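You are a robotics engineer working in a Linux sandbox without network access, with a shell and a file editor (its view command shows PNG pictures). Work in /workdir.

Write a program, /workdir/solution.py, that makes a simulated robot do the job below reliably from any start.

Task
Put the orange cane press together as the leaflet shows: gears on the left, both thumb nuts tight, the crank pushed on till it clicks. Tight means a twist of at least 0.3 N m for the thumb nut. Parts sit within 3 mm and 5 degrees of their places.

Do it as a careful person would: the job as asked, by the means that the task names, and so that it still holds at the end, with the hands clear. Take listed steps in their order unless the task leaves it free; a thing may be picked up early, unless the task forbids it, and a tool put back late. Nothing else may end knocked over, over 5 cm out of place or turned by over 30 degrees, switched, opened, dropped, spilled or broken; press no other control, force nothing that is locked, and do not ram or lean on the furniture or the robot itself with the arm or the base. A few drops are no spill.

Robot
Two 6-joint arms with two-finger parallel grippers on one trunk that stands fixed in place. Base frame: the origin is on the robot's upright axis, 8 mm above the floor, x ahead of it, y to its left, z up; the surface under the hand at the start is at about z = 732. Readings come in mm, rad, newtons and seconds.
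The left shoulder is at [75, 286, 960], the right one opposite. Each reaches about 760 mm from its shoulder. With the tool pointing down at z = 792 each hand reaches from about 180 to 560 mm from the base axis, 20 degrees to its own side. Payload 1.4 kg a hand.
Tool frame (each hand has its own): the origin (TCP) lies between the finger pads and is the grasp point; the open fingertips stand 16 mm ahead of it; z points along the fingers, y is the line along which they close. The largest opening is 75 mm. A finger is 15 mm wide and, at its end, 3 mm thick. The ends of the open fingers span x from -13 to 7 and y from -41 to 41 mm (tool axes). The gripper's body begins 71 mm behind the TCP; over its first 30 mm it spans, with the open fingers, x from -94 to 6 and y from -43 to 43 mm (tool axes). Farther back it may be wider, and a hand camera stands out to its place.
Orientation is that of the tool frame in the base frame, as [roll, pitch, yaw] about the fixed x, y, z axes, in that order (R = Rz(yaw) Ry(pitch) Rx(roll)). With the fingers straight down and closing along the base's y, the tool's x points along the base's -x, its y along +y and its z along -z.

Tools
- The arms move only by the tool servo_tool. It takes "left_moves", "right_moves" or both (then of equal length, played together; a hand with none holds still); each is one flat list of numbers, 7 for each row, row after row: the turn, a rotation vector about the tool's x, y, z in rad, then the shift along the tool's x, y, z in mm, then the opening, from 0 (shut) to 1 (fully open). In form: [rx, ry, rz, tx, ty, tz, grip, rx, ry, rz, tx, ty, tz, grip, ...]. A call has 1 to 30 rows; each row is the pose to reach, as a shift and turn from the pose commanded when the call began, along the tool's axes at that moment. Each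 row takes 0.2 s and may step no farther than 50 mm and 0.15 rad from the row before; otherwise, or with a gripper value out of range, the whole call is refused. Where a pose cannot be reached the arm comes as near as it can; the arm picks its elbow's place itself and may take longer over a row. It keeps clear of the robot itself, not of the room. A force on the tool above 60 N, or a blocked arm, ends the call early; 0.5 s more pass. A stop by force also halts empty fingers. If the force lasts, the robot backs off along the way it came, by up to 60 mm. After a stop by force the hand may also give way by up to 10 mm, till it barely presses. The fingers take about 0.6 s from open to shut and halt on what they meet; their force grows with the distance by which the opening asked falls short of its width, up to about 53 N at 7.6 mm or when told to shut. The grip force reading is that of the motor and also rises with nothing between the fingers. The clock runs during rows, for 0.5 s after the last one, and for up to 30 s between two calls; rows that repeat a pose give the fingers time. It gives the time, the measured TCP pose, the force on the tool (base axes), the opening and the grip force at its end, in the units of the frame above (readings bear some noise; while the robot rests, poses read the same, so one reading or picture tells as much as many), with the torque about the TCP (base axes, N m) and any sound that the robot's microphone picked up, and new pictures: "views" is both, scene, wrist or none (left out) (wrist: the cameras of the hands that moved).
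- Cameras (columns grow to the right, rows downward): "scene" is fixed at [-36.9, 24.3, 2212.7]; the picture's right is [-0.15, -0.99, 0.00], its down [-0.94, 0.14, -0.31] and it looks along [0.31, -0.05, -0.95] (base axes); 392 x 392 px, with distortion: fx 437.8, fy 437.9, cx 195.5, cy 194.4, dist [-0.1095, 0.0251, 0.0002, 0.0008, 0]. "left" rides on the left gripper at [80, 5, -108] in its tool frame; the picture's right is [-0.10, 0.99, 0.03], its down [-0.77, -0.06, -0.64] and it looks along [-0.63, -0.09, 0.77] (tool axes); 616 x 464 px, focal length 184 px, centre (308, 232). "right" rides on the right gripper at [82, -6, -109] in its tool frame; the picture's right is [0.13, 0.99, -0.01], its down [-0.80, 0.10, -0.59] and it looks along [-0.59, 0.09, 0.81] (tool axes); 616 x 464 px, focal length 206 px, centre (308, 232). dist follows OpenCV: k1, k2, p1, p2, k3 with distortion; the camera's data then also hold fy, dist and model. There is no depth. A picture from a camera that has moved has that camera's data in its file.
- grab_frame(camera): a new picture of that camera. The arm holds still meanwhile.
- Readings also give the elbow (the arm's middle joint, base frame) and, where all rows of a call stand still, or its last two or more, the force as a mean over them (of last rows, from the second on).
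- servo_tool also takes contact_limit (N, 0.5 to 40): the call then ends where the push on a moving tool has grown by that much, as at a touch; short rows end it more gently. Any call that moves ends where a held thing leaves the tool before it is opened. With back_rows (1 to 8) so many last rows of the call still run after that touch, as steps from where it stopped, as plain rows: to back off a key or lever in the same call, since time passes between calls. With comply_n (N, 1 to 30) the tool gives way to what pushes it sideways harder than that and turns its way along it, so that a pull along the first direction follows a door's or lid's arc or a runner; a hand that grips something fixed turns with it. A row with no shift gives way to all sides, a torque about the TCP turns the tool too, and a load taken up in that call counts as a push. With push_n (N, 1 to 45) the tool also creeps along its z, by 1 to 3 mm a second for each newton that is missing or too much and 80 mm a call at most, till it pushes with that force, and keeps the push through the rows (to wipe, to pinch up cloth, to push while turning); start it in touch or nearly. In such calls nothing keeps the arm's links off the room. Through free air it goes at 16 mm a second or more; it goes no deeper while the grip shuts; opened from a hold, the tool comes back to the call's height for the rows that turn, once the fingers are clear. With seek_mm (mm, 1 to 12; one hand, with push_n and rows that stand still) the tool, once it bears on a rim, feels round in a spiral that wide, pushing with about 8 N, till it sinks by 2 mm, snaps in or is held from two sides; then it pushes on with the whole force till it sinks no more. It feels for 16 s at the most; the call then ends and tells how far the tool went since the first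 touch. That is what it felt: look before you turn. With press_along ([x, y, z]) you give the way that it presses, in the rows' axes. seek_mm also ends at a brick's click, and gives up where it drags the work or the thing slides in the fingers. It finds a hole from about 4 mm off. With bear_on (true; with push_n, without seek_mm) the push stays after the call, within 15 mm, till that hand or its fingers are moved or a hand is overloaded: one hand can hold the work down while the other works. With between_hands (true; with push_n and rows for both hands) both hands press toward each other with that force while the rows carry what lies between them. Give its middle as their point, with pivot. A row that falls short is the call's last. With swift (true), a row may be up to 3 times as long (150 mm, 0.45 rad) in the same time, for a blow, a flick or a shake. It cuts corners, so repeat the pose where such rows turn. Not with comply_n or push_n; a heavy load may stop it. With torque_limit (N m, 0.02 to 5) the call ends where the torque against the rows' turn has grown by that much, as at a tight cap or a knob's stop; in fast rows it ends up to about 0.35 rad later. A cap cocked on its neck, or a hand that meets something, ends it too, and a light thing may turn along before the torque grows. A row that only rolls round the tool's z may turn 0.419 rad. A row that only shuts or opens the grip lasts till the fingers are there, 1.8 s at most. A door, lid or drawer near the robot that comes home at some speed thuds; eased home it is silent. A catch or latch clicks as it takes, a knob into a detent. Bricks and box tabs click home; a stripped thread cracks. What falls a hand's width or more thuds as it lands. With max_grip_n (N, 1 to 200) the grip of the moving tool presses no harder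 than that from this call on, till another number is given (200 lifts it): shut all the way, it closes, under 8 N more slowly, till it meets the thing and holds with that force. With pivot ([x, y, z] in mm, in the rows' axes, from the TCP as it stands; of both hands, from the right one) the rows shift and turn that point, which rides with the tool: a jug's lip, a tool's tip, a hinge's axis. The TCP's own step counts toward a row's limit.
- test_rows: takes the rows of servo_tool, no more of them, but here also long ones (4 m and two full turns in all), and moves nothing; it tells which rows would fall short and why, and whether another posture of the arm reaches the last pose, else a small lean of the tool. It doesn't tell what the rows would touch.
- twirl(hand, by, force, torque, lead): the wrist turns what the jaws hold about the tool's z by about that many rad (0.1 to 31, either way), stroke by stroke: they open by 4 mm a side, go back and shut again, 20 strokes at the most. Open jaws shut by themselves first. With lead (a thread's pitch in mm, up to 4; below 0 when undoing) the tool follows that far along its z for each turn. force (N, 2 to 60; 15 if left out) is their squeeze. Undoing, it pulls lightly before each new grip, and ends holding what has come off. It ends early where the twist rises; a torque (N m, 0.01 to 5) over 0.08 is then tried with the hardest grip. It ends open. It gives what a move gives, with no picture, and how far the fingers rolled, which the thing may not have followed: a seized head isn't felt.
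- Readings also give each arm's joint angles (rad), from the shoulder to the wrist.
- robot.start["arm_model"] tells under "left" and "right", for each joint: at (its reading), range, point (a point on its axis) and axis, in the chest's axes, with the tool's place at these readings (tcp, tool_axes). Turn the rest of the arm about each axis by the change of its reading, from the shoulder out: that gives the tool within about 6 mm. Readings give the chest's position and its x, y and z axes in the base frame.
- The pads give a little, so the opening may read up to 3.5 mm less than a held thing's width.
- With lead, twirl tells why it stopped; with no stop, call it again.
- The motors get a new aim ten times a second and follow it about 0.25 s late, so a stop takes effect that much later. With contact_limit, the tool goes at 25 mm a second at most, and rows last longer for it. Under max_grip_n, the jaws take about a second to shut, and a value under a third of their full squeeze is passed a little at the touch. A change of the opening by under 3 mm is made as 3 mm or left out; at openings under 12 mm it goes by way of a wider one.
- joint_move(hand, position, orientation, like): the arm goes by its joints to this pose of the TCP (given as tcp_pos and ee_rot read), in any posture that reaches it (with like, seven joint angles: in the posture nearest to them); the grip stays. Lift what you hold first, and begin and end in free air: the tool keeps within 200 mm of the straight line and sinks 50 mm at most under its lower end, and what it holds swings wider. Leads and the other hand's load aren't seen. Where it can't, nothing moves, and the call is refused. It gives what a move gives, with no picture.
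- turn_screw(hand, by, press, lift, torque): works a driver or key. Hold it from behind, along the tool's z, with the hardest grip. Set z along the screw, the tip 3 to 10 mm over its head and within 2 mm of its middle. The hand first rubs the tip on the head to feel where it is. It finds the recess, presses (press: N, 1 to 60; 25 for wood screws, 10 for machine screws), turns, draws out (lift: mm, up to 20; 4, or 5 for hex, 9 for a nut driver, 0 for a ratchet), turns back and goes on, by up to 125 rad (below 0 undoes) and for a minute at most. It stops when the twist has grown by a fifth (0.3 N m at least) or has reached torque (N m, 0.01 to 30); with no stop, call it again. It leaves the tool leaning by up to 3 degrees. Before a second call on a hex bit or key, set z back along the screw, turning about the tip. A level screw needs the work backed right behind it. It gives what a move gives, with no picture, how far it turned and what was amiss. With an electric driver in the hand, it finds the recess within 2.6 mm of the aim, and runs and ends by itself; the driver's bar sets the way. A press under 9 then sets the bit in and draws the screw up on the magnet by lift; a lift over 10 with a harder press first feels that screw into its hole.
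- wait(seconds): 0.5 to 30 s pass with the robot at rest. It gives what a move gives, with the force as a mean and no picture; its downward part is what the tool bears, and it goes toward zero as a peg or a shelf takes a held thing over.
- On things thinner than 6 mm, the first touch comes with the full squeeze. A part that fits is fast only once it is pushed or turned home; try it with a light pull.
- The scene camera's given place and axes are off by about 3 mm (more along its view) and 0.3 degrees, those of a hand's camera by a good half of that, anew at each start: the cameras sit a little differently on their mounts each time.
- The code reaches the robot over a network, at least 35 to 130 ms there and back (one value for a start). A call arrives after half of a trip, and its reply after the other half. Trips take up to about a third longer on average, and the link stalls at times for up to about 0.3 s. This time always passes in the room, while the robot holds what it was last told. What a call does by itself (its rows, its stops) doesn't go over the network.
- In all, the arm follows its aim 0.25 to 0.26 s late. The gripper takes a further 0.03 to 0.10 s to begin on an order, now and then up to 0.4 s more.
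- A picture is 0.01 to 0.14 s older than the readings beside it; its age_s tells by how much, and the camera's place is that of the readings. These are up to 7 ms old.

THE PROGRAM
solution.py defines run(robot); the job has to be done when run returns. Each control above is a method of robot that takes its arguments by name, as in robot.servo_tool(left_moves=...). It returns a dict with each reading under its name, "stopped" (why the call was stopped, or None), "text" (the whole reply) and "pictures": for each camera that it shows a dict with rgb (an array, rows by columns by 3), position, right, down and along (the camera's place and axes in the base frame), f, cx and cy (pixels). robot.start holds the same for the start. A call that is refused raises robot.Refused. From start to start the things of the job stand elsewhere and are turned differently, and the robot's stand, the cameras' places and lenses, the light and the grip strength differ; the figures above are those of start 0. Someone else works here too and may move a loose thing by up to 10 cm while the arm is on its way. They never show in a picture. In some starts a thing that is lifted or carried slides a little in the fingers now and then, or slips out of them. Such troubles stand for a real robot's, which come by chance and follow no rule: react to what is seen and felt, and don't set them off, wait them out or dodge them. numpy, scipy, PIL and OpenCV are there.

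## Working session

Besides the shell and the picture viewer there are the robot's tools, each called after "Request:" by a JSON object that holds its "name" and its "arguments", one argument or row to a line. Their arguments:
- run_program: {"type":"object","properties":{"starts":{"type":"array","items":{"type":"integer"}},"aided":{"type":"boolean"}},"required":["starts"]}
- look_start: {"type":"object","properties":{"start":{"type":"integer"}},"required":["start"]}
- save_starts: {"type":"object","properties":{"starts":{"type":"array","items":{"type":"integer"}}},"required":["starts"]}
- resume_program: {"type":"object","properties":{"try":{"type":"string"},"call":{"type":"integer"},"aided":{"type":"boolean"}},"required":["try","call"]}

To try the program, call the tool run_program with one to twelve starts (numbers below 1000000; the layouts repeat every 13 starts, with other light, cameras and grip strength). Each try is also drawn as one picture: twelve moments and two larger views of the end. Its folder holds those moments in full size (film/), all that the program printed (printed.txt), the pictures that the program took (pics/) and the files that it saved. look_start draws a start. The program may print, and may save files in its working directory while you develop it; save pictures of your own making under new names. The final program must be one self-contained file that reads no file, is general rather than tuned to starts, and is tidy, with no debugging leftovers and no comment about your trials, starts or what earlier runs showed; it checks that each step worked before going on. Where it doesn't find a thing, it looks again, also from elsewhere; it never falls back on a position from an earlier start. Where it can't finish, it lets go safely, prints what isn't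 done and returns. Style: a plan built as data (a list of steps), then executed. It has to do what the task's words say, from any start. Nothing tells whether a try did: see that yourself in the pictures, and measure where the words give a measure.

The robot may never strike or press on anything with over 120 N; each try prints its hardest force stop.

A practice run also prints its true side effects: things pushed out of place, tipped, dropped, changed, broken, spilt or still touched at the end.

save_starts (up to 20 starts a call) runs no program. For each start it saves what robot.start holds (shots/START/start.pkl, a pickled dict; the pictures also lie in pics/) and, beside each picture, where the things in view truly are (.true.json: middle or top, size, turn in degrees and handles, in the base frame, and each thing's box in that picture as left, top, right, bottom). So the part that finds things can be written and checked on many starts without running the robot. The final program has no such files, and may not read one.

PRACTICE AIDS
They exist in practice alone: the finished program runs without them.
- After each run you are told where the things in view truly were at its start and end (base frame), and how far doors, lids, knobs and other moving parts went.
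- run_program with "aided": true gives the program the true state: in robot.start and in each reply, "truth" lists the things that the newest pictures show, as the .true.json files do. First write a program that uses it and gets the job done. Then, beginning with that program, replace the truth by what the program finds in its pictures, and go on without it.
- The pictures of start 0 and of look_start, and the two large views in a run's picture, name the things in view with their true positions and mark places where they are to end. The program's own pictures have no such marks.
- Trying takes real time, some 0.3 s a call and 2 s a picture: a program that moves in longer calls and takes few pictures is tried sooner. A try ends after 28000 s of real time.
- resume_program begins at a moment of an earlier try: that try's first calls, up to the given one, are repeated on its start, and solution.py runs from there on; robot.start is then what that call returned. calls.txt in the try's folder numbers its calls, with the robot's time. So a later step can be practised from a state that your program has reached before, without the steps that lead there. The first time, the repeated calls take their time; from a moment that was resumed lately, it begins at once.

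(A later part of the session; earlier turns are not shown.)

```bash
cd /workdir; cat src/p9_*.py
```

```text
# ------------------------------------------------------------------------------------- the work

SURVEY = ((-15, 340, 1020, 5), (5, 430, 1060, 28), (35, 420, 1060, 25), (55, 350, 1020, 5))
MOST_MOVES, MOST_REFITS = 30, 5
TIGHT, FIRM, EMPTY = 0.5, 5, 0.9
GROPING = np.array([0.6 * math.sqrt(k) * turn("z", 2.4 * k)[:2, 0] for k in range(36)])


class Worker:
    """Looks, moves and fetches things. `out` lists the hands that are not parked, in the order in which they came."""

    def __init__(self, robot):
        self.robot, self.belief = robot, Filter()
        self.hands = [Hand(robot, side, self.belief) for side in SIDES]
        self.world = World(self.belief, self.hands, robot.start["pictures"]["scene"])
        self.hands[0].partner, self.hands[1].partner = self.hands[::-1]
        self.out, self.surveys = [], 0

    def scene(self):
        return self.world.scene_view(self.robot.grab_frame(camera="scene")["pictures"]["scene"])

    def begin(self):
        """Lifts both arms and swings them aside."""
        for hand in self.hands:
            hand.rest_here()
            lifted, parked = hand.q - (0, 0.35, 0, 0, 0, 0), stance(hand.side, *PARKED)
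            hand.glide([lifted, np.r_[parked[0], lifted[1:]], parked], opening=FULL_OPENING)
            hand.rest_here()

    def look_around(self):
        """Views of the whole table from all cameras, each time from slightly other places."""
        self.park()
        views, change = [self.scene()], (0, 10, -10)[self.surveys % 3] * np.array([1, 0, -1, 0])
        self.surveys += 1
        for hand in self.hands:
            for place in SURVEY + change:
                hand.glide([stance(hand.side, *place)], opening=FULL_OPENING)
                views.insert(1, self.world.hand_view(hand, hand.picture()))
            hand.glide([stance(hand.side, *place) for place in (SURVEY[2], SURVEY[1], PARKED)])
        return views

    def survey(self, extra=()):
        """Finds the frame, and the parts that are not known yet or no longer where they were."""
        world, views = self.world, self.look_around()

        def rating(thing):
            return max(world.observe(view, thing) for view in views) if thing else UNSEEN

        untouched = world.frame is None
        if untouched:
            world.frame = world.discover(views[:1] if self.surveys == 1 else views, FRAME, (np.abs(AREA_X - 480) < 230) & (np.abs(AREA_Y) < 350))
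            if rating(world.frame) < LIKELY:
                world.things, world.frame = [], None
                raise Setback("the frame is not seen")
            world.find_table_top(views)
        else:
            for thing in [thing for thing in [world.frame] + world.loose_things() if rating(thing) < LIKELY and thing.kind.grips]:
                world.forget(thing)
        wanted = ON_THE_TABLE + extra
        for kind in wanted:
            if len(world.find(kind)) < wanted.count(kind):
                thing = world.discover(views, kind, world.table_top * world.trust, kind.rests + kind.falls * (not untouched))
                if thing and rating(thing) < (SURE if kind in extra else UNSEEN):
                    world.forget(thing)
                elif thing:
                    thing.has_fallen = not untouched
                    thing.doubt = NO_DOUBT * thing.pose()[2, 2] * (1 if untouched else 0.25)
            if kind is BLUE and untouched:
                world.find_rest(views)

    def travel(self, hand, q, opening=None):
        route = [hand.q, *Room(self.world, hand, beside=[hand.partner.q]).route(q, hand.width if opening is None else opening)]
        hand.glide(route[1:], 35 if hand.opening else 14, opening)
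        hand.weigh(route[-2])

    def go(self, hand, tool, opening=None, alone=True):
        """Takes a hand to a pose by a clear way; if it is to be alone, the other one makes room first."""
        if alone:
            self.park(but=hand)
        self.out += [hand] * (hand not in self.out)
        self.travel(hand, hand.joints(tool), opening)

    def park(self, but=None):
        while self.out not in ([], [but]):
            self.travel(self.out[-1], stance(self.out[-1].side, *PARKED))
            self.out.pop()

    def look(self, hand, subject=None):
        """Takes a picture with a hand's camera and learns from the things near it, but for the subject."""
        world = self.world
        view = world.hand_view(hand, hand.picture())
        hand.forget_views()
        world.take_bearings(view, hand)
        for thing in world.loose_things():
            if thing is not subject and norm(origin(thing.pose() - view.pose())) < 330:
                self.belief.loosen(thing.place, world.lying(thing.place.value, 0.7, 0.02))
                world.observe(view, thing, 0.5)
        return view

    def watch(self, hand, thing, beside=None):
        """Takes a hand to where its camera sees a thing well, alone or beside the other one at these postures."""
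        hand.tried.append(best_view(self.world, hand, thing, beside))
        self.go(hand, hand.tried[-1], FULL_OPENING, not beside)

    def look_at_load(self, thing, afresh=False):
        """Sees how a thing sits in the fingers, as it may have slid; `afresh`, also which way up it is."""
        views = [self.look(hand, thing) for hand in self.out[::-1]]
        if not self.world.track(views, thing, twist_spread((0.4, 0.1, 0.4), (0.004, 0.012, 0.004), inv(thing.place.value))):
            raise Setback(f"the {thing.kind.name} is not seen in the fingers")
        if afresh and self.world.proves_flipped(views[0], thing):
            raise Setback(f"the {thing.kind.name} is the other way up")

    def make_sure(self, hand, thing, tool):
        """Looks whether a thing is still at its place. Gives a tool pose at the thing, set right by that look."""
        world, grip = self.world, inv(thing.pose()) @ tool
        if world.confirm(self.look(hand, thing), thing) < LIKELY:
            world.trust[around(thing.pose(), 30)] *= 0.6
            world.forget(thing)
            raise Setback(f"the {thing.kind.name} is gone")
        if np.abs(difference(thing.pose() @ grip, tool) / tolerance(15, 15, 15, 14)).max() > 1:
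            raise Setback(f"the {thing.kind.name} is not where it was")
        return thing.pose() @ grip

    def drag(self, thing, hand, tool, way):
        """Moves a thing that cannot be gripped where it lies, with the fingertips on top of it."""
        hand.tried.append(tool)
        self.go(hand, raised(tool, 40 * Z), 0)
        tool = self.make_sure(hand, thing, tool)
        hand.feel(between(hand.pose(), tool, 4))
        hand.rub(np.vstack([[tool] * 3, between(tool, raised(tool, way), 5)]), 5)
        hand.slide(raised(tool, way + 50 * Z))
        place = raised(thing.place.value, way)
        self.belief.reset(thing.place, place, self.world.lying(place, 10, 0.2))
        self.world.confirm(self.look(hand, thing), thing)

    def seize(self, hand, thing, tool, way, grip, width):
        """Comes down a way to a tool pose at a thing and shuts the fingers on it."""
        opening = opening_for(width)
        hand.glide(hand.line(hand.pose(), raised(tool, 40 * unit(way))), 12, opening)
        hand.glide(hand.line(hand.pose(), raised(tool, 5 * Z)), 4, contact_limit=1.5 * LIGHT_TOUCH)
        if norm(origin(hand.pose() - tool)) < 22:
            hand.settle(raised(tool, 4 * Z), tolerance(1.5, 1.5, 4, 2), tries=4)
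            hand.settle(tool, tolerance(2, 2, 1.3, 2.5), tries=5)
        arrived = np.abs(difference(hand.pose(), tool) / tolerance(6, 6, 6.5, 7)).max() < 1
        if arrived:
            hand.grip(0)
        if not max(EMPTY, width - 3.5) < hand.width < width + 1.5:
            hand.grip(opening)
            hand.slide(raised(tool, way))
            raise Setback(f"the fingers {'missed' if arrived else 'did not get to'} the {thing.kind.name}")
        place = twist(untwist(inv(hand.pose()) @ tool) * (1, 0, 1, 0, 1, 0)) @ inv(grip)
        self.world.hand_over(thing, hand, place, twist_spread((2.5, 0.7, 2.5), (0.015, 0.02, 0.015), inv(place)))
        hand.bear(thing.kind.weight, apply(place, [thing.kind.balance])[0])

    def pick(self, thing, planner):
        """Takes a thing from the table."""
        choice = planner.best_grip(thing, self.out[:1])
        if choice is None:
            return self.drag(thing, *planner.best_pull(thing))
        hand, tool, grip, width = choice
        hand.tried.append(tool)
        above = raised(tool, way_out(tool))
        self.go(hand, above, FULL_OPENING if Room(self.world, hand).crowding(above, 0 * Z, FULL_OPENING) < 0.5 else opening_for(width))
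        self.seize(hand, thing, self.make_sure(hand, thing, tool), way_out(tool), grip, width)
        thing.home, thing.grip, thing.last_hold = thing.pose(), inv(thing.place.value), None
        hand.slide(raised(hand.pose(), way_out(tool)))

    def lay(self, hand, thing, spot, pose):
        """Lowers the held thing to a pose below it, by touch, and lets it drop onto the spot."""
        world = self.world
        hand.feel(between(hand.pose(), pose @ inv(thing.place.value), 2))
        place = shift(*origin(thing.pose() - pose)[:2]) @ inv(world.table.pose()) @ spot
        hand.release(20)
        world.hand_over(thing, world.table, place, world.lying(place, 3, 0.08))
        hand.slide(raised(hand.pose(), way_out(hand.pose())))

    def set_down(self, hand, thing, spot, tool):
        pose, corners = tool @ thing.place.value, self.world.scale * thing.kind.shape.corners
        pose = shift(z=apply(spot, corners)[:, 2].min() - apply(pose, corners)[:, 2].min()) @ pose
        self.go(hand, raised(pose, 45 * Z) @ inv(thing.place.value))
        self.look_at_load(thing)
        hand.feel(between(hand.pose(), raised(pose, 10 * Z) @ inv(thing.place.value), 4))
        if hand.settle(raised(pose, 7 * Z), tolerance(4, 4, 4, 1.5), thing.place.value, tries=3) > 2.5:
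            self.world.trust[around(spot, 30)] *= 0.9
            hand.slide(raised(hand.pose(), 30 * Z))
            raise Setback("something lies in the way")
        self.lay(hand, thing, spot, pose)

    def put_back(self, thing):
        """Lays the held thing where it was taken from."""
        thing.place.value = inv(thing.grip)
        self.go(thing.carrier, raised(thing.home, way_out(thing.home @ thing.grip)) @ thing.grip)
        self.lay(thing.carrier, thing, thing.home, thing.home)

    def enter(self, hand, thing, step, release):
        """Brings the held thing into the mouth of its seat; if it meets the rim, tries a little aside.

        Gives its poses on the way in, by the way that is left.
        """
        world, mouth = self.world, step.entry

        def on_way(left, aside=0.0):
            way = max(left - step.drops[release], 0) * step.direction + aside
            return world.frame.pose() @ world.sized(raised(step.releases[release], way))

        tools = np.array([on_way(left) for left in (0, step.entry, step.entry + step.hover)]) @ inv(thing.place.value)
        hand.tried.append(tools[0])
        self.go(hand, tools[-1])
        with contextlib.suppress(Setback):
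            margins = np.array([15 * Z, 20 * SIDES[hand.side] * Y, -50 * tools[0, :3, 2]])
            self.watch(hand.partner, thing, list(hand.joints(raised(tools[:, None], margins).reshape(-1, 4, 4))))
        self.look_at_load(thing, afresh=True)
        for aside in step.play * GROPING[:step.tries] @ [X, np.cross(X, step.direction)]:
            hand.slide(*(on_way(mouth + spare, aside) @ inv(thing.place.value) for spare in (12, 9)))
            axes = world.frame.pose()[:3, :3]
            turns, tangent = hand.arc(axes @ step.direction, thing.place.value)
            axes += np.outer(tangent - axes @ step.direction, step.direction)
            for _ in range(3):
                self.look_at_load(thing)
                before = thing.pose()
                miss = hand.settle(raised(on_way(mouth, aside), 7 * tangent), step.aim, thing.place.value, axes)
                if miss < 1 and norm(origin(thing.pose() - before)) < 6:
                    break
            for beyond in (0, 6):
                hand.swing(turns * (step.entry - step.probe - beyond - self.way_left(thing, step)))
                depth = step.entry - self.way_left(thing, step)
                if depth > 0.7 * step.probe:
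                    return on_way
            mouth = step.entry - np.clip(depth - 3, -2.5, 2.5)
        hand.slide(on_way(step.entry + step.hover) @ inv(thing.place.value))
        raise Setback(f"the {thing.kind.name} did not find its way in")

    def way_left(self, thing, step):
        """How far a thing is from its seat along the way in, going by its foremost corner."""
        world, corners = self.world, thing.kind.shape.corners
        now = apply(world.sized(inv(world.frame.pose()) @ thing.pose(), -1), corners)
        return (now @ step.direction).min() - (apply(step.seat, corners) @ step.direction).min()

    def let_go(self, hand, thing, pose):
        hand.release(12)

    def shove_home(self, hand, thing, pose):
        """Lets the pan go on its near stop; the fingertip outside it shoves it off, so that it drops between the stops."""
        frame = self.world.frame.pose()
        hand.settle(pose, tolerance(1.2, 0.5, 1.2, (0.6, 2, 0.5)), thing.place.value, frame)
        start = hand.pose()
        hand.release(12)
        tips = np.sort(apply(inv(frame) @ start, box(3, hand.width / 2, [2 * PAD]))[:, 0])
        goal = raised(start, frame[:3, :3] @ (-thing.overshoot - PAN_EDGE * self.world.scale - tips[1], 0, 3))
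        for short in (9, 3, 0):
            hand.settle(raised(goal, -short * frame[:3, 0]), tolerance(0.6 + short / 4, 0.8, 2, 1.5), axes=frame, tries=4)
        hand.glide(hand.line(goal, raised(goal, 3 * Z - 6 * frame[:3, 0])), 12, hand.width + 12)

    def leave(self, hand, thing, step, way):
        self.world.hand_over(thing, self.world.frame, self.world.sized(step.seat), twist_spread(1.5, 0.03))
        hand.slide(raised(hand.pose(), way))

    def lower_in(self, hand, thing, step, release):
        """Lowers the held thing into its seat and lets it go. It is lined up anew at each stop and where it snags."""
        drop, grip = step.drops[release], inv(thing.place.value)
        way, left_at = (step.entry + step.hover - drop) * Z, inv(step.seat) @ shift(step.shove, 0, -drop) @ step.releases[release]
        thing.last_hold = thing.last_hold or (hand, self.world.sized(left_at) @ grip, way, grip, hand.width)
        on_way, stops, snags = self.enter(hand, thing, step, release), [*step.stops, drop], 0
        while snags < 3:
            hand.feel(between(hand.pose(), on_way(stops[0]) @ inv(thing.place.value), 3))
            left = self.way_left(thing, step) + 2
            if left > stops[0] + 8:
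                snags, stops[-1] = snags + 1, step.drops.max()
            else:
                left = stops.pop(0)
                if not stops:
                    step.let_go(self, hand, thing, on_way(drop))
                    return self.leave(hand, thing, step, way)
            with contextlib.suppress(Setback):
                self.look_at_load(thing)
            hand.settle(on_way(left), tolerance(0.8, 0.7, 2.5, 1.0), thing.place.value, self.world.frame.pose(), 5)
        hand.slide(on_way(step.entry + step.hover) @ inv(thing.place.value))
        raise Setback(f"the {thing.kind.name} did not go in")

    def push_on(self, hand, thing, step, release):
        """Slides the held crank onto its shaft and pushes ever harder till it clicks.

        A light pull tries it; then light pushes bring the roller back to the middle of its play.
        """
        def left_after(*forces):
            for force in forces:
                hand.push(force * inwards, hub)
            return self.way_left(thing, step)

        on_way, clicks = self.enter(hand, thing, step, release), hand.clicks
        inwards, hub = -self.world.frame.pose()[:3, :3] @ step.direction, thing.place.value
        for force, (x, z) in zip(range(3, 60, 3), np.vstack([0 * GROPING[:6], 6 * GROPING])):
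            if hand.clicks == clicks and (force < 10 or self.way_left(thing, step) < 6):
                hand.push(force * inwards, hub @ shift(x, 0, z))
        innermost, pulled = left_after(10, 4, 0), left_after(-3, -4)
        if hand.clicks == clicks or pulled > 11:
            hand.feel(between(hand.pose(), on_way(step.entry + step.hover) @ inv(hub), 4))
            if self.way_left(thing, step) > step.entry:
                raise Setback(f"the {thing.kind.name} did not click")
        for force in np.arange(1.2, 6, 0.2):
            if left_after(force, 0) < innermost + 0.6 * ROLLER_PLAY:
                break
        thing.fitted = True
        hand.release(12)
        self.leave(hand, thing, step, -50 * hand.pose()[:3, 2])

    def take_out(self, thing):
        """Takes a thing out of the frame as it was put in. Tells whether the fingers can get at it."""
        hand, approach, way, grip, width = thing.last_hold
        tool = thing.pose() @ approach
        if np.isinf(Room(self.world, hand, thing).crowding(tool, way, width + 6)):
            return False
        self.go(hand, raised(tool, way), opening_for(width))
        self.look(hand)
        self.seize(hand, thing, thing.pose() @ approach, way, grip, width)
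        hand.slide(raised(tool, way))
        return True

    def inspect(self, thing, step):
        """Looks for a thing on the way to its seat, from ever more sides if in doubt. Tells whether it is seen to sit amiss."""
        world, seat, errors = self.world, self.world.sized(step.seat), []
        places = raised(seat, np.vstack([np.arange(0, step.entry, 7)[:, None] * step.direction, *step.astray]))
        for count, hand in enumerate(2 * sorted(self.hands, key=lambda hand: hand not in self.out[:1]), 1):
            with contextlib.suppress(Setback):
                self.watch(hand, thing)
                if world.locate([self.look(hand, thing)], thing, places, lambda _: twist_spread((1.5, 1.5, 2.5), 0.04)) >= LIKELY:
                    errors.append(difference(thing.place.value, seat))
            seen = 2 * len(errors) >= count
            if seen and count >= step.looks and np.abs(np.median(errors, 0) / step.within).max() < 1:
                return False
        if seen:
            thing.place.value = displaced(seat, np.median(errors, 0))
        else:
            self.survey((thing.kind,))
            if len(world.find(thing.kind)) > ON_THE_TABLE.count(thing.kind):
                world.forget(thing)
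                raise Setback(f"the {thing.kind.name} has fallen out")
        return seen

    def check_seat(self, thing, step):
        """Makes sure that a thing has come to its seat. If not, it is taken out again."""
        thing.amiss = self.inspect(thing, step)
        if thing.amiss and thing.refits < MOST_REFITS:
            thing.refits, too_far = thing.refits + 1, np.clip(thing.place.value[0, 3], -4, 4)
            if self.take_out(thing):
                thing.overshoot += 0.4 * too_far
                raise Setback(f"the {thing.kind.name} did not sit right")
        self.world.hand_over(thing, self.world.frame, self.world.sized(step.seat), twist_spread(0.5, 0.01))
        thing.fitted = True

    def screw_down(self, nut, step):
        """Turns a nut down its stud, stroke by stroke, till it sits on the plate and is firm.

        Each stroke in a row that is soon stopped adds to its firmness; one that stalls or shows the twist, once more.
        A nut that has had twice its turns is as firm as the pads can make it.
        """
        world, seat = self.world, self.world.sized(step.seat)
        hand, stroke = best_stroke(world, world.frame.pose() @ seat, nut)
        world.hand_over(nut, world.frame, raised(seat, THREAD_LENGTH * Z), twist_spread((0.4, 0.4, 4), (0.01, 0.01, 0.2)))
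        hand.tried.append(nut.pose() @ stroke[0])
        self.go(hand, raised(hand.tried[-1], way_out(hand.tried[-1], 35)), opening_for(NUT_WIDTH))
        firmness = misses = 0
        for _ in range(round(4 * math.pi * THREAD_LENGTH / THREAD_PITCH / STROKE_STEP / (len(stroke) - 1))):
            self.belief.loosen(nut.place, twist_spread((0, 0, 1), (0, 0, 0.1)))
            misses += world.observe(self.look(hand, nut), nut) < LIKELY
            height = max(0, (nut.place.value - seat)[2, 3])
            if firmness >= FIRM or misses > 3:
                break
            tools = world.frame.pose() @ raised(seat, height * Z) @ stroke
            hand.slide(tools[0])
            if hand.settle(tools[0], tolerance(2, 2, 1.5, 3), tries=6) > 3:
                break
            hand.grip(0)
            gripped, before = abs(hand.width - NUT_WIDTH * world.scale) < 4, hand.pose()
            stopped = gripped and not hand.rub(tools[1:], 5 * (height > 6), torque_limit=TIGHT)
            turned = difference(before, hand.pose())[5] / DEG if stopped else np.inf
            signs = int(turned < 38) + int(turned < 11 or -hand.torque[2] > 0.8 * TIGHT)
            firmness = firmness + signs if signs else 0
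            misses += 2 * (not gripped)
            hand.grip(opening_for(NUT_WIDTH))
            path = hand.joints(tools)
            hand.glide(path[norm(path - hand.q).argmin()::-1], 50)
        else:
            firmness = FIRM
        hand.slide(raised(hand.pose(), way_out(hand.pose(), 35)))
        nut.fitted = firmness >= FIRM and height < 3
        if not nut.fitted:
            self.inspect(nut, step)
            raise Setback("the nut did not go down tight")

    def advance(self, step, planner):
        """Does the next thing that the step needs. Tells whether the step is done."""
        world = self.world
        parts = [thing for thing in world.find(step.kind) if not thing.fitted]
        if not parts:
            raise Setback(f"no {step.kind.name} is seen")
        thing = min(parts, key=lambda part: (part.carrier is world.table, norm(origin(part.pose() - world.frame.pose()))))
        if thing.carrier is world.table:
            self.pick(thing, planner)
        elif thing.carrier is world.frame:
            step.finish(self, thing, step)
        else:
            try:
                self.look_at_load(thing, afresh=True)
                release, spot = planner.best_place(thing)
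            except Setback:
                self.put_back(thing)
                raise
            if spot is None:
                step.fit(self, thing.carrier, thing, step, release)
            else:
                self.set_down(thing.carrier, thing, *spot)
        return thing.fitted

    def held_things(self):
        return [thing for thing in self.world.things if thing.carrier in self.hands]

    def take_stock(self, step, in_doubt):
        """Looks for what has slipped from the fingers, and over the table if in doubt or if no part for the step is known."""
        world, seat = self.world, self.world.sized(step.seat)
        for thing in self.held_things():
            if thing.carrier.opening or thing.carrier.width <= EMPTY:
                thing.carrier.release(12)
                if thing.last_hold and norm(origin(world.frame.pose() @ seat - thing.pose())[:2]) < 30:
                    world.hand_over(thing, world.frame, seat, twist_spread(1.5, 0.03))
                    self.inspect(thing, step)
                else:
                    world.forget(thing)
                    self.survey()
        if (in_doubt and not self.held_things()) or all(thing.fitted for thing in world.find(step.kind)):
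            self.survey()

    def carry_out(self, step):
        planner, in_a_row = None, 0
        for hand in self.hands:
            hand.tried.clear()
        for _ in range(MOST_MOVES):
            try:
                self.take_stock(step, in_a_row % 3 == 2)
                planner = planner or Planner(self.world, step)
                if self.advance(step, planner):
                    return True
                in_a_row = 0
            except (Setback, self.robot.Refused) as setback:
                in_a_row += 1
                print(f"{step.title}: {setback}")
        for thing in self.held_things():
            with contextlib.suppress(Setback, self.robot.Refused):
                self.put_back(thing)
        return False


# ------------------------------------------------------------------------------------- the plan

@dataclass(eq=False)
class Step:
    """One part to fit. It comes to its `seat` in the frame against `direction`, and meets its guides `entry` before.

    It is lined up there within `aim`, held in one of the `attitudes`, and let go one of the `drops` short of the seat.
    Then it is looked for along that way and at the places `astray` from the seat.
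    """
    title: str
    kind: Kind
    seat: np.ndarray
    attitudes: np.ndarray
    entry: float
    aim: np.ndarray
    play: float
    hover: float = 38
    drops: tuple = (0,)
    direction: tuple = (0, 0, 1)
    stops: tuple = ()
    shove: float = 0
    within: tuple = tuple(tolerance(4, 4, 5, 7))
    looks: int = 1
    astray: tuple = ()
    probe: float = 8
    tries: int = 12
    fit: callable = Worker.lower_in
    let_go: callable = Worker.let_go
    finish: callable = Worker.check_seat

    def __post_init__(self):
        self.direction = np.array(self.direction, float)
        which, self.drops = grid(np.arange(len(self.attitudes)), self.drops)
        self.releases = raised(self.seat @ self.attitudes[which], self.drops[:, None] * self.direction)


EITHER_WAY = turn("z", np.array([0, math.pi]))
FAR_EDGE_UP = np.vstack([shift(-PAN_EDGE - 6) @ turn("y", -tilt * DEG) @ shift(PAN_EDGE) @ EITHER_WAY for tilt in (25, 30, 35, 40)])


def bearing_steps(kind, height, drops):
    return [Step(f"{side} {kind.name}", kind, shift(0, -SIDES[side] * CHEEK_Y, height), EITHER_WAY, POST_TOP - height,
                 tolerance(0.9, 0.45, 3.5, (1.8, 1.8, 1.0)), 1.0, drops=drops) for side in SIDES]


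def roller_step(kind, height):
    return Step(kind.name, kind, shift(z=height), turn("y", ANY_TURN), POST_TOP + 22 - height, tolerance(2.5, 1.5, 5, 1.5), 2.0, 30, (1, 5), stops=(30,))


def nut_step(side):
    seat = shift(SIDES[side] * STUD_X, -SIDES[side] * CHEEK_Y, POST_TOP + PLATE_THICKNESS)
    return Step(f"{side} thumb nut", NUT, seat, turn("z", ANY_TURN), STUD_TOP - seat[2, 3], tolerance(0.4, 0.4, 3.5, (1.5, 1.5, 8)), 0.8, 25,
                (THREAD_LENGTH,), finish=Worker.screw_down)


PLAN = [
    Step("juice pan", PAN, shift(z=BASE_TOP), FAR_EDGE_UP, POST_TOP - BASE_TOP - 9, tolerance(3.0, 1.2, 5, 1.5), 2.0, 25,
         (7,), stops=(60, 16), shove=16, within=tolerance(3.5, 1.3, 2, (4, 2.2, 4)), looks=2, probe=14, let_go=Worker.shove_home,
         astray=tuple((side * x, 0, 4) for side in (-1, 1) for x in range(10, 60, 7))),
    *bearing_steps(BRASS, SLOT_FOOT, (24, 32, 40, 48, 56, 64)),
    roller_step(GREEN, GREEN_AXIS),
    *bearing_steps(WHITE, GREEN_AXIS, (0, 8, 16, 24, 56)),
    roller_step(BLUE, BLUE_AXIS),
    *bearing_steps(BLACK, BLUE_AXIS, (8, 14)),
    Step("top plate", PLATE, shift(z=POST_TOP), EITHER_WAY, STUD_TOP - POST_TOP, tolerance(0.55, 0.55, 3, (1.3, 1.3, 0.4)), 1.2, 25),
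    *map(nut_step, SIDES),
    Step("crank", CRANK, shift(0, 18 - BLUE_END, BLUE_AXIS + 2), turn("y", np.arange(-90, 91, 15) * DEG), 18,
         tolerance(0.4, 3.5, 0.4, (1.2, 5, 1.2)), 1.0, 25, direction=(0, -1, 0), probe=15, tries=36, fit=Worker.push_on),
]


def run(robot):
    worker = Worker(robot)
    with contextlib.suppress(Setback, robot.Refused):
        worker.begin()
    undone = list(itertools.dropwhile(worker.carry_out, PLAN))
    with contextlib.suppress(Setback, robot.Refused):
        worker.park()
    faults = [thing.kind.name for thing in worker.world.things if thing.fitted and thing.amiss] + [step.title for step in undone]
    print("Not done: " + ", ".join(faults) if faults else "The press is put together.")
```

```bash
cd /workdir; cat src/p8_*.py
```

```text
# ------------------------------------------------------------------------------------- planning

FAR = 25
HAND_OVER_COST = 4.0
STROKE_STEP = 7.5 * DEG
PARKED = (-70, 290, 1040, 15)
HEEL = (-92, 0, -55, 1)


def stance(side, inwards, radius, height, tilt):
    """Joint angles for a tool place that is given round the arm's own base, in degrees and mm."""
    azimuth = SIDES[side] * inwards * DEG
    x, y, _ = arm_base(side) + radius * turn("z", azimuth)[:3, 0]
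    return inverse(side, tool_pose((x, y, height), azimuth, tilt * DEG))


def gap(a, A, b, B):
    """The clearance between two shapes at their poses, up to FAR."""
    least = FAR
    for shape, other, T in ((a, b, inv(B) @ A), (b, a, inv(A) @ B)):
        points = apply(T, shape.skin)
        points = points[((points > other.low - FAR) & (points < other.high + FAR)).all(1)]
        if len(points):
            least = min(least, other.distance(points).min())
    return least


def cheapest(costs, toll, patience=40, best=np.inf):
    """About the least sum of cost and toll below `best`, and its index. Tolls are never negative and dear to work out."""
    choice = None
    for flat in np.argsort(costs, axis=None)[:patience]:
        index = np.unravel_index(flat, costs.shape)
        if costs[index] >= best - 0.3:
            break
        total = costs[index] + toll(*index)
        if total < best:
            best, choice = total, index
    return best, choice


def raised(T, way):
    return shift(*np.moveaxis(way, -1, 0)) @ T


def way_out(tool, length=60):
    """The way by which a tool leaves a thing on the table: half upwards, half backwards."""
    return length * unit(Z - tool[..., :3, 2])


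class Room:
    """What an arm has to keep clear of while the other one is parked, or at the postures `beside` it."""

    def __init__(self, world, hand, ignored=None, beside=None):
        self.hand, self.floor, self.tolls = hand, origin(world.table.pose())[2], {}
        self.load = [(thing.kind.bulk, inv(hand.pose()) @ world.body(thing)) for thing in world.things if thing.carrier is hand]
        self.obstacles = [(SHELF, shift(8, 0, 8))] + [(thing.kind.bulk, world.body(thing)) for thing in world.things
                                                      if thing.carrier is not hand and thing is not ignored]
        self.obstacles += [body for q in beside or [stance(hand.partner.side, *PARKED)] for body in hand.partner.bodies(q, FULL_OPENING)]
        corners = [apply(T, shape.corners) for shape, T in self.obstacles]
        self.low, self.high = np.array([c.min(0) for c in corners]), np.array([c.max(0) for c in corners])

    def clearance(self, bodies):
        """The least gap between these bodies and any obstacle, and their height over the table."""
        least, lowest = FAR, np.inf
        for shape, T in bodies:
            corners = apply(T, shape.corners)
            lowest = min(lowest, corners[:, 2].min())
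            for i in np.flatnonzero(((corners.max(0) > self.low - FAR) & (corners.min(0) < self.high + FAR)).all(1)):
                if least > 0:
                    least = min(least, gap(shape, T, *self.obstacles[i]))
        return least, lowest - self.floor

    def arm_clearance(self, q, opening, load=()):
        """The same for the arm at a posture. The robot keeps off its shelf as if the fingers were fully open."""
        tool = self.hand.pose(q)
        least, height = self.clearance(self.hand.bodies(q, opening) + [(shape, tool @ T) for shape, T in load])
        return min(least, gap(gripper_shape(FULL_OPENING), forward(self.hand.side, q), SHELF, np.eye(4))), height

    def strain(self, tools, ways):
        """The cost of standing at these tool poses and at the ends of their ways; infinite out of reach."""
        hand, ways = self.hand, np.broadcast_to(ways, origin(tools).shape)
        cost = np.full(tools.shape[:-2], np.inf)
        heights = tools[..., 2, :] @ np.c_[hand.bracket.value[:, 3], HEEL] - self.floor
        able = (tools[..., 2, 2] < -0.3) & (heights > (22, 3)).all(-1) & (norm(origin(tools) - arm_base(hand.side)) < 770)
        if able.any():
            spare = np.minimum(*(leeway(hand.joints(T, 1)) for T in (tools[able], raised(tools[able], ways[able]))))
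            cost[able] = np.where(spare > 0.035, 0.06 / spare, np.inf) + 14 * (1 + tools[able][:, 2, 2])**2
            for T in hand.tried:
                cost[able] += 3 * np.exp(-np.square((tools[able] - T) / (0.6, 0.6, 0.6, 50)).sum((1, 2)))
        return cost

    def crowding(self, tool, way, opening):
        """The cost of how close the arm comes to things on a straight way; infinite if it touches."""
        key = np.r_[tool[:3, :3].ravel() * 50, origin(tool), way, opening].round().astype(int).tobytes()
        if key not in self.tolls:
            least = FAR
            for q in self.hand.joints(raised(tool, way * np.linspace(0, 1, 1 + math.ceil(norm(way) / 25))[:, None])):
                if least > 1:
                    clear, height = self.arm_clearance(q, opening)
                    least = min(least, clear, 4 * height)
            self.tolls[key] = 8 / min(least, 12) - 8 / 12 if least > 1 else np.inf
        return self.tolls[key]

    def freedom(self, q, opening):
        clear, height = self.arm_clearance(q, opening, self.load)
        return min(clear, height / 3)

    def escapes(self, q):
        """Postures above or behind q, for a route to pass."""
        T = forward(self.hand.side, q)
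        near = [q] + [inverse(self.hand.side, raised(T, way)) for way in (50 * Z, 110 * Z, -60 * T[:3, 2], -130 * T[:3, 2])]
        found = np.array([p - (0, lift, 0, 0, 0, 0) for p in near for lift in (0, 0.12, 0.3, 0.55)])[1:]
        return found[leeway(found) > 0.02]

    def route(self, goal, opening, caution=0.7):
        """Joint waypoints from where the arm is to the goal, ever clearer of everything away from the ends."""
        ends = np.array([self.hand.q, goal])
        nodes = np.vstack([ends, *map(self.escapes, ends)])
        at_ends = np.array([self.freedom(q, opening) for q in ends])

        def passable(q):
            allowed = (np.minimum(at_ends - 1.5, caution * at_ends) + 0.2 * caution**2 * norm((q - ends) * LEVERS)).min()
            return self.freedom(q, opening) > min(allowed, FAR - 3)

        nodes = nodes[[passable(q) for q in nodes]]
        lengths = norm((nodes[:, None] - nodes) * LEVERS) + 20
        tested = set()
        while True:
            total, before = dijkstra(lengths, indices=1, return_predecessors=True)
            if np.isinf(total[0]) and caution > 0.3:
                return self.route(goal, opening, 0.6 * caution)
            if np.isinf(total[0]):
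                raise Setback("there is no clear way for the arm")
            way = [0]
            while way[-1] != 1:
                a, b = way[-1], before[way[-1]]
                if (a, b) not in tested and not all(map(passable, np.linspace(nodes[a], nodes[b], 2 + int(lengths[a, b] / 22))[1:-1])):
                    lengths[a, b] = lengths[b, a] = np.inf
                    break
                tested.add((a, b))
                way.append(b)
            else:
                return nodes[way[1:]]


def insight(shape, eye, bodies):
    """How sharply the edges seen from an eye fix the pose of a shape. Eye and bodies are given in its frame."""
    edges = shape.edges_seen(eye, 100)
    edges = edges[in_sight(eye, edges[:, 0], bodies)]
    rays = edges[:, 0] - eye
    across = np.cross(rays, edges[:, 1])
    slope = np.c_[unit(across), np.cross(edges[:, 0] - shape.centre, unit(across)) / shape.radius]
    return slope.T * (5e6 * edges[:, 4, 2] * norm(across) / norm(rays)**4) @ slope


def best_view(world, hand, thing, beside=None):
    """The tool pose from which a hand's camera adds most to what the other hand's camera sees of a thing."""
    room, shape, body = Room(world, hand, beside=beside), thing.kind.shape, world.body(thing)
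    middle = apply(body, [shape.centre])[0]
    bearing = math.atan2(*(middle - arm_base(hand.side))[1::-1])
    aside, above, far = grid(np.arange(-100, 101, 20) * DEG, np.array([8, 25, 45, 65]) * DEG, (130, 170, 220, 290, 380))
    eyes = middle + origin(turn("z", bearing + aside) @ turn("y", above) @ shift(-far))
    aside, tilt, roll = grid((-0.5, 0, 0.5), (0.1, 0.45, 0.8), np.arange(-1.5, 1.6, 0.5))
    attitudes = tool_pose((0, 0, 0), bearing + aside, tilt, roll)
    tools = raised(attitudes, eyes[:, None] - origin(attitudes @ hand.lens))
    middles = apply(inv(tools), [middle]).reshape(-1, 3)
    framed = (unit(apply(inv(hand.lens), middles))[:, 2] > 0.8) & ~gripper_shape(FULL_OPENING).hides(origin(hand.lens), middles, 15)
    costs = np.where(framed.reshape(len(eyes), -1), room.strain(tools, 0 * Z) / 3, np.inf)
    others = [(other.kind.shape, world.body(other)) for other in world.things if other is not thing]
    others = [(other, inv(body) @ T, 0.5) for other, T in others + hand.partner.bodies(hand.partner.q, hand.partner.width) * bool(beside)]
    known = np.eye(6) / 25 + 0.2 * bool(beside) * insight(shape, origin(inv(body) @ hand.partner.pose() @ hand.partner.lens), ())
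    for i in np.flatnonzero(np.isfinite(costs.min(1))):
        costs[i] += 3 * math.log(np.trace(inv(known + insight(shape, apply(inv(body), eyes[i:i + 1])[0], others))))
    _, choice = cheapest(costs, lambda *i: np.inf if room.freedom(hand.joints(tools[i]), FULL_OPENING) < FAR - 1 else 0, 2000)
    if choice is None:
        raise Setback(f"the {thing.kind.name} cannot be looked at")
    return tools[choice]


def best_stroke(world, seat, nut):
    """The hand and its tool poses, in the frame of a nut's seat, for the easiest clockwise stroke about the stud."""
    holds = world.sized(np.array([T for T, _, _ in grips((0, 0, 15.5), ALONG_Y, NUT_WIDTH)]))
    tools = turn("z", -STROKE_STEP * np.arange(72)) @ holds[:, None]
    rooms = [Room(world, hand, nut) for hand in world.arms]
    strains = np.array([room.strain(seat @ tools, 14 * Z) for room in rooms])
    counts = np.arange(5, 26, 4)
    costs = np.array([[strains[..., first:first + count].mean(-1) + 60 / count for first in range(48)] for count in counts])

    def toll(length, first, h, hold):
        start = seat @ tools[hold, first:first + 1]
        if np.isinf(rooms[h].strain(start, THREAD_LENGTH * Z + way_out(start, 35))[0]):
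            return np.inf
        return max(rooms[h].crowding(seat @ tool, 0 * Z, NUT_WIDTH + 16) for tool in tools[hold, first:first + counts[length]:2]) / 2

    _, choice = cheapest(costs, toll, 1500)
    if choice is None:
        raise Setback("the nut cannot be turned")
    length, first, h, hold = choice
    return world.arms[h], tools[hold, first:first + counts[length]]


def best_fingerhold(world, thing, way):
    """The hand, and the tool pose with its shut fingertips on top of a thing, to drag it a way without upsetting it."""
    body, shape = world.body(thing), thing.kind.shape
    rooms = [Room(world, hand, thing) for hand in world.arms]
    middle = apply(body, [shape.centre])[0]
    points = apply(body, shape.faces[0][shape.faces[1] @ body[2, :3] > 0.7])
    loaded = points + 0.25 * (points[:, 2:] - rooms[0].floor) * unit(way)
    which, tilt, roll = grid(np.arange(len(points)), np.arange(-12, 70, 8) * DEG, np.arange(-90, 91, 45) * DEG)
    tools = np.array([tool_pose(points[which].T, math.atan2(*(middle - arm_base(side))[1::-1]), tilt, roll) for side in SIDES]) @ shift(z=-2 * PAD)
    strains = np.array([room.strain(T, 40 * Z) + room.strain(raised(T, way), 50 * Z) for room, T in zip(rooms, tools)])

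    def toll(h, i):
        if gap(gripper_shape(0), raised(tools[h, i], 7 * Z), shape, body) < 2:
            return np.inf
        return rooms[h].crowding(tools[h, i], way, 0) + rooms[h].crowding(raised(tools[h, i], 45 * Z), way, 0)

    _, choice = cheapest(strains / 2 + 6 * (norm((loaded[which] - middle)[:, :2]) / shape.radius)**2, toll, 1500)
    return choice and (world.arms[choice[0]], tools[choice])


def free_spots(world, thing, rests):
    """Poses for a thing on bare table in front of the robot, and what each costs."""
    kind, bare = thing.kind, world.table_top & (world.trust == 1)
    for other in world.things:
        if other is not thing:
            plan = cell(apply(world.body(other), other.kind.bulk.corners))
            cv2.fillConvexPoly(bare, cv2.convexHull(plan.round().astype(np.int32)), 0)
    x, y, yaw = grid(np.arange(280, 620, 20), np.arange(-440, 450, 20), np.arange(0, 360, 30) * DEG)
    poses, prices = [], []
    for rest in map(world.sized, rests):
        places = shift(x, y) @ turn("z", yaw) @ shift(*-apply(rest, [kind.shape.centre])[0, :2]) @ rest
        spare = sample(depth_in(bare), cell(apply(places, kind.bulk.skin[::4]))).min(1)
        costs = np.where(spare > 15, 35 / np.clip(spare, 1, 70), np.inf) + np.hypot(x - 380, y) / 300
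        for _ in range(100 if len(rests) < 3 else 48):
            i = costs.argmin()
            poses.append(world.table.pose() @ places[i])
            prices.append(costs[i])
            costs[(np.hypot(x - x[i], y - y[i]) < 85) & (yaw == yaw[i])] = np.inf
    return np.array(poses), np.array(prices)


def opening_for(width):
    return min(width + 18, FULL_OPENING)


class Planner:
    """Chooses hands, grips and, where need be, spots to set a thing down on its way to a step's seat.

    `lying` is what it should cost to finish by each hand, from each spot, with each grip.
    """

    def __init__(self, world, step):
        self.world, self.step = world, step
        poses, widths, self.grip_costs = map(np.array, zip(*step.kind.grips))
        self.grips, self.widths = world.sized(poses), widths * world.scale
        self.rooms = self.seat_costs = self.spots = self.prices = self.tips = self.lying = None

    def best_seat(self, room, grip, width):
        """The cost and the number of the easiest release."""
        step, frame = self.step, self.world.frame.pose()
        ways = (step.entry + step.hover - step.drops)[:, None] * self.world.scale * (frame[:3, :3] @ step.direction)
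        tools = frame @ shift(step.shove) @ self.world.sized(step.releases) @ grip
        return cheapest(step.drops / 20 + room.strain(tools, ways), lambda i: room.crowding(tools[i], ways[i], width + 6))

    def prospects(self, thing):
        """What it should cost to finish once either hand holds the thing by each grip."""
        self.rooms = [Room(self.world, hand, thing) for hand in self.world.arms]
        if self.seat_costs is None or np.isinf(self.seat_costs).all():
            self.seat_costs = np.array([[self.best_seat(room, *grip)[0] for grip in zip(self.grips, self.widths)] for room in self.rooms])
        if np.isinf(self.seat_costs).all():
            raise Setback("the seat is out of reach")
        kind, pose = thing.kind, thing.pose() if thing.carrier is self.world.table else thing.home
        rests, self.tips = kind.falls if kind in (GREEN, BLUE) else kind.rests, np.zeros(1)
        if kind.tip and pose[2, 2] < 0.9:
            rests, self.tips = kind.rests + kind.falls, np.array([0, -kind.tip, kind.tip])
        self.spots, self.prices = free_spots(self.world, thing, rests)
        strains = np.array([self.laying(room, self.grips)[1] for room in self.rooms])
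        held = self.seat_costs
        for _ in range(4):
            self.lying = (self.prices + HAND_OVER_COST)[:, None] + strains[..., 0] + (self.grip_costs + held)[:, None]
            held = np.minimum(self.seat_costs, (strains.min(-1) + self.lying.min((0, 2))[:, None]).min(1))
        return held

    def laying(self, room, grips):
        """The tool poses that set the thing down, by spot, grip and how far it is tipped, and their costs."""
        tipped = grips[:, None] @ shift(z=PAD) @ turn("y", self.tips) @ shift(z=-PAD)
        tools = shift(z=12 * np.abs(self.tips)) @ self.spots[:, None, None] @ tipped
        return tools, room.strain(tools, 45 * Z) + 2 * np.abs(self.tips)

    def pick_toll(self, rooms, pose, h, g):
        tool = pose @ self.grips[g]
        return rooms[h].crowding(tool, way_out(tool), opening_for(self.widths[g]))

    def best_spot(self, room, grip, width, limit, patience):
        """The cost to finish by way of the best spot, if it is below the limit, and that spot with its tool pose."""
        (tools, strains), hoped = self.laying(room, grip[None]), self.lying.min((0, 2))

        def toll(i, *how):
            crowding = room.crowding(tools[i][how], way_out(tools[i][how]), opening_for(width))
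            if np.isinf(crowding):
                return crowding
            return crowding + cheapest(self.lying[:, i], functools.partial(self.pick_toll, self.rooms, self.spots[i]), 20)[0] - hoped[i]

        cost, choice = cheapest(hoped[:, None, None] + strains, toll, patience, limit)
        return cost, choice and (self.spots[choice[0]], tools[choice])

    def best_grip(self, thing, favourites=()):
        """The hand, its tool pose, the grip and its width by which to pick the thing up, or None."""
        kind, held = thing.kind, self.prospects(thing)
        poses = thing.pose() @ turn("z", np.array(kind.turns))
        tools = poses[:, None] @ self.grips
        rooms = [Room(self.world, hand) for hand in self.world.arms]
        strains = [room.strain(tools, way_out(tools)) + (room.hand not in favourites) / 2 for room in rooms]

        def toll(h, t, g):
            crowding = self.pick_toll(rooms, poses[t], h, g)
            if np.isinf(crowding):
                return crowding
            return crowding + self.best_spot(self.rooms[h], self.grips[g], self.widths[g], self.seat_costs[h, g], 8)[0] - held[h, g]

        _, choice = cheapest((held + self.grip_costs)[:, None] + kind.turn_cost * np.abs(kind.turns)[:, None] + strains, toll, 1500)
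        return choice and (self.world.arms[choice[0]], tools[choice[1:]], self.grips[choice[2]], self.widths[choice[2]])

    def best_pull(self, thing):
        """The hand, its tool pose and the straight way by which to drag a thing to where it is easier to grip."""
        world, (bearing, length) = self.world, grid(ANY_TURN, (40, 80, 120))
        ways = length[:, None] * turn("z", bearing)[:, :3, 0]
        ends = apply(world.body(thing), [thing.kind.shape.centre]) + ways
        costs = length / 100 + (norm(ends[:, None] - origin(self.spots)) / 50 + self.prices).min(1)
        costs[sample(depth_in(world.table_top & (AREA_X > 200)), cell(ends)[None])[0] < 40] = np.inf
        for i in np.flatnonzero(np.isfinite(costs)):
            path = raised(world.body(thing), np.arange(20, length[i] + 11, 10)[:, None] * unit(ways[i]))
            clear = min(self.rooms[0].clearance([(thing.kind.bulk, T)])[0] for T in path)
            costs[i] += 12 / max(clear, 4) + 2 * max(4 - clear, 0)

        def toll(i):
            if not best_fingerhold(world, thing, ways[i]):
                return np.inf
            pose = raised(thing.pose(), ways[i])
            strains = np.array([room.strain(pose @ self.grips, 45 * Z) for room in self.rooms])
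            return cheapest(strains, functools.partial(self.pick_toll, self.rooms, pose), best=5)[0]

        _, choice = cheapest(costs, toll, len(ways))
        if choice is None:
            raise Setback(f"the {thing.kind.name} is out of reach")
        return *best_fingerhold(world, thing, ways[choice]), ways[choice]

    def best_place(self, thing):
        """Where the hand that holds the thing should put it: the number of a release, or else a spot on the table."""
        self.prospects(thing)
        hand, grip = thing.carrier, inv(thing.place.value)
        room = self.rooms[self.world.arms.index(hand)]
        seat_cost, seat = self.best_seat(room, grip, hand.width)
        _, spot = self.best_spot(room, grip, hand.width, seat_cost - 2, 100)
        if spot:
            return None, spot
        if not seat:
            raise Setback(f"there is no place to put the {thing.kind.name}")
        self.seat_costs = None
        return seat[0], None
```

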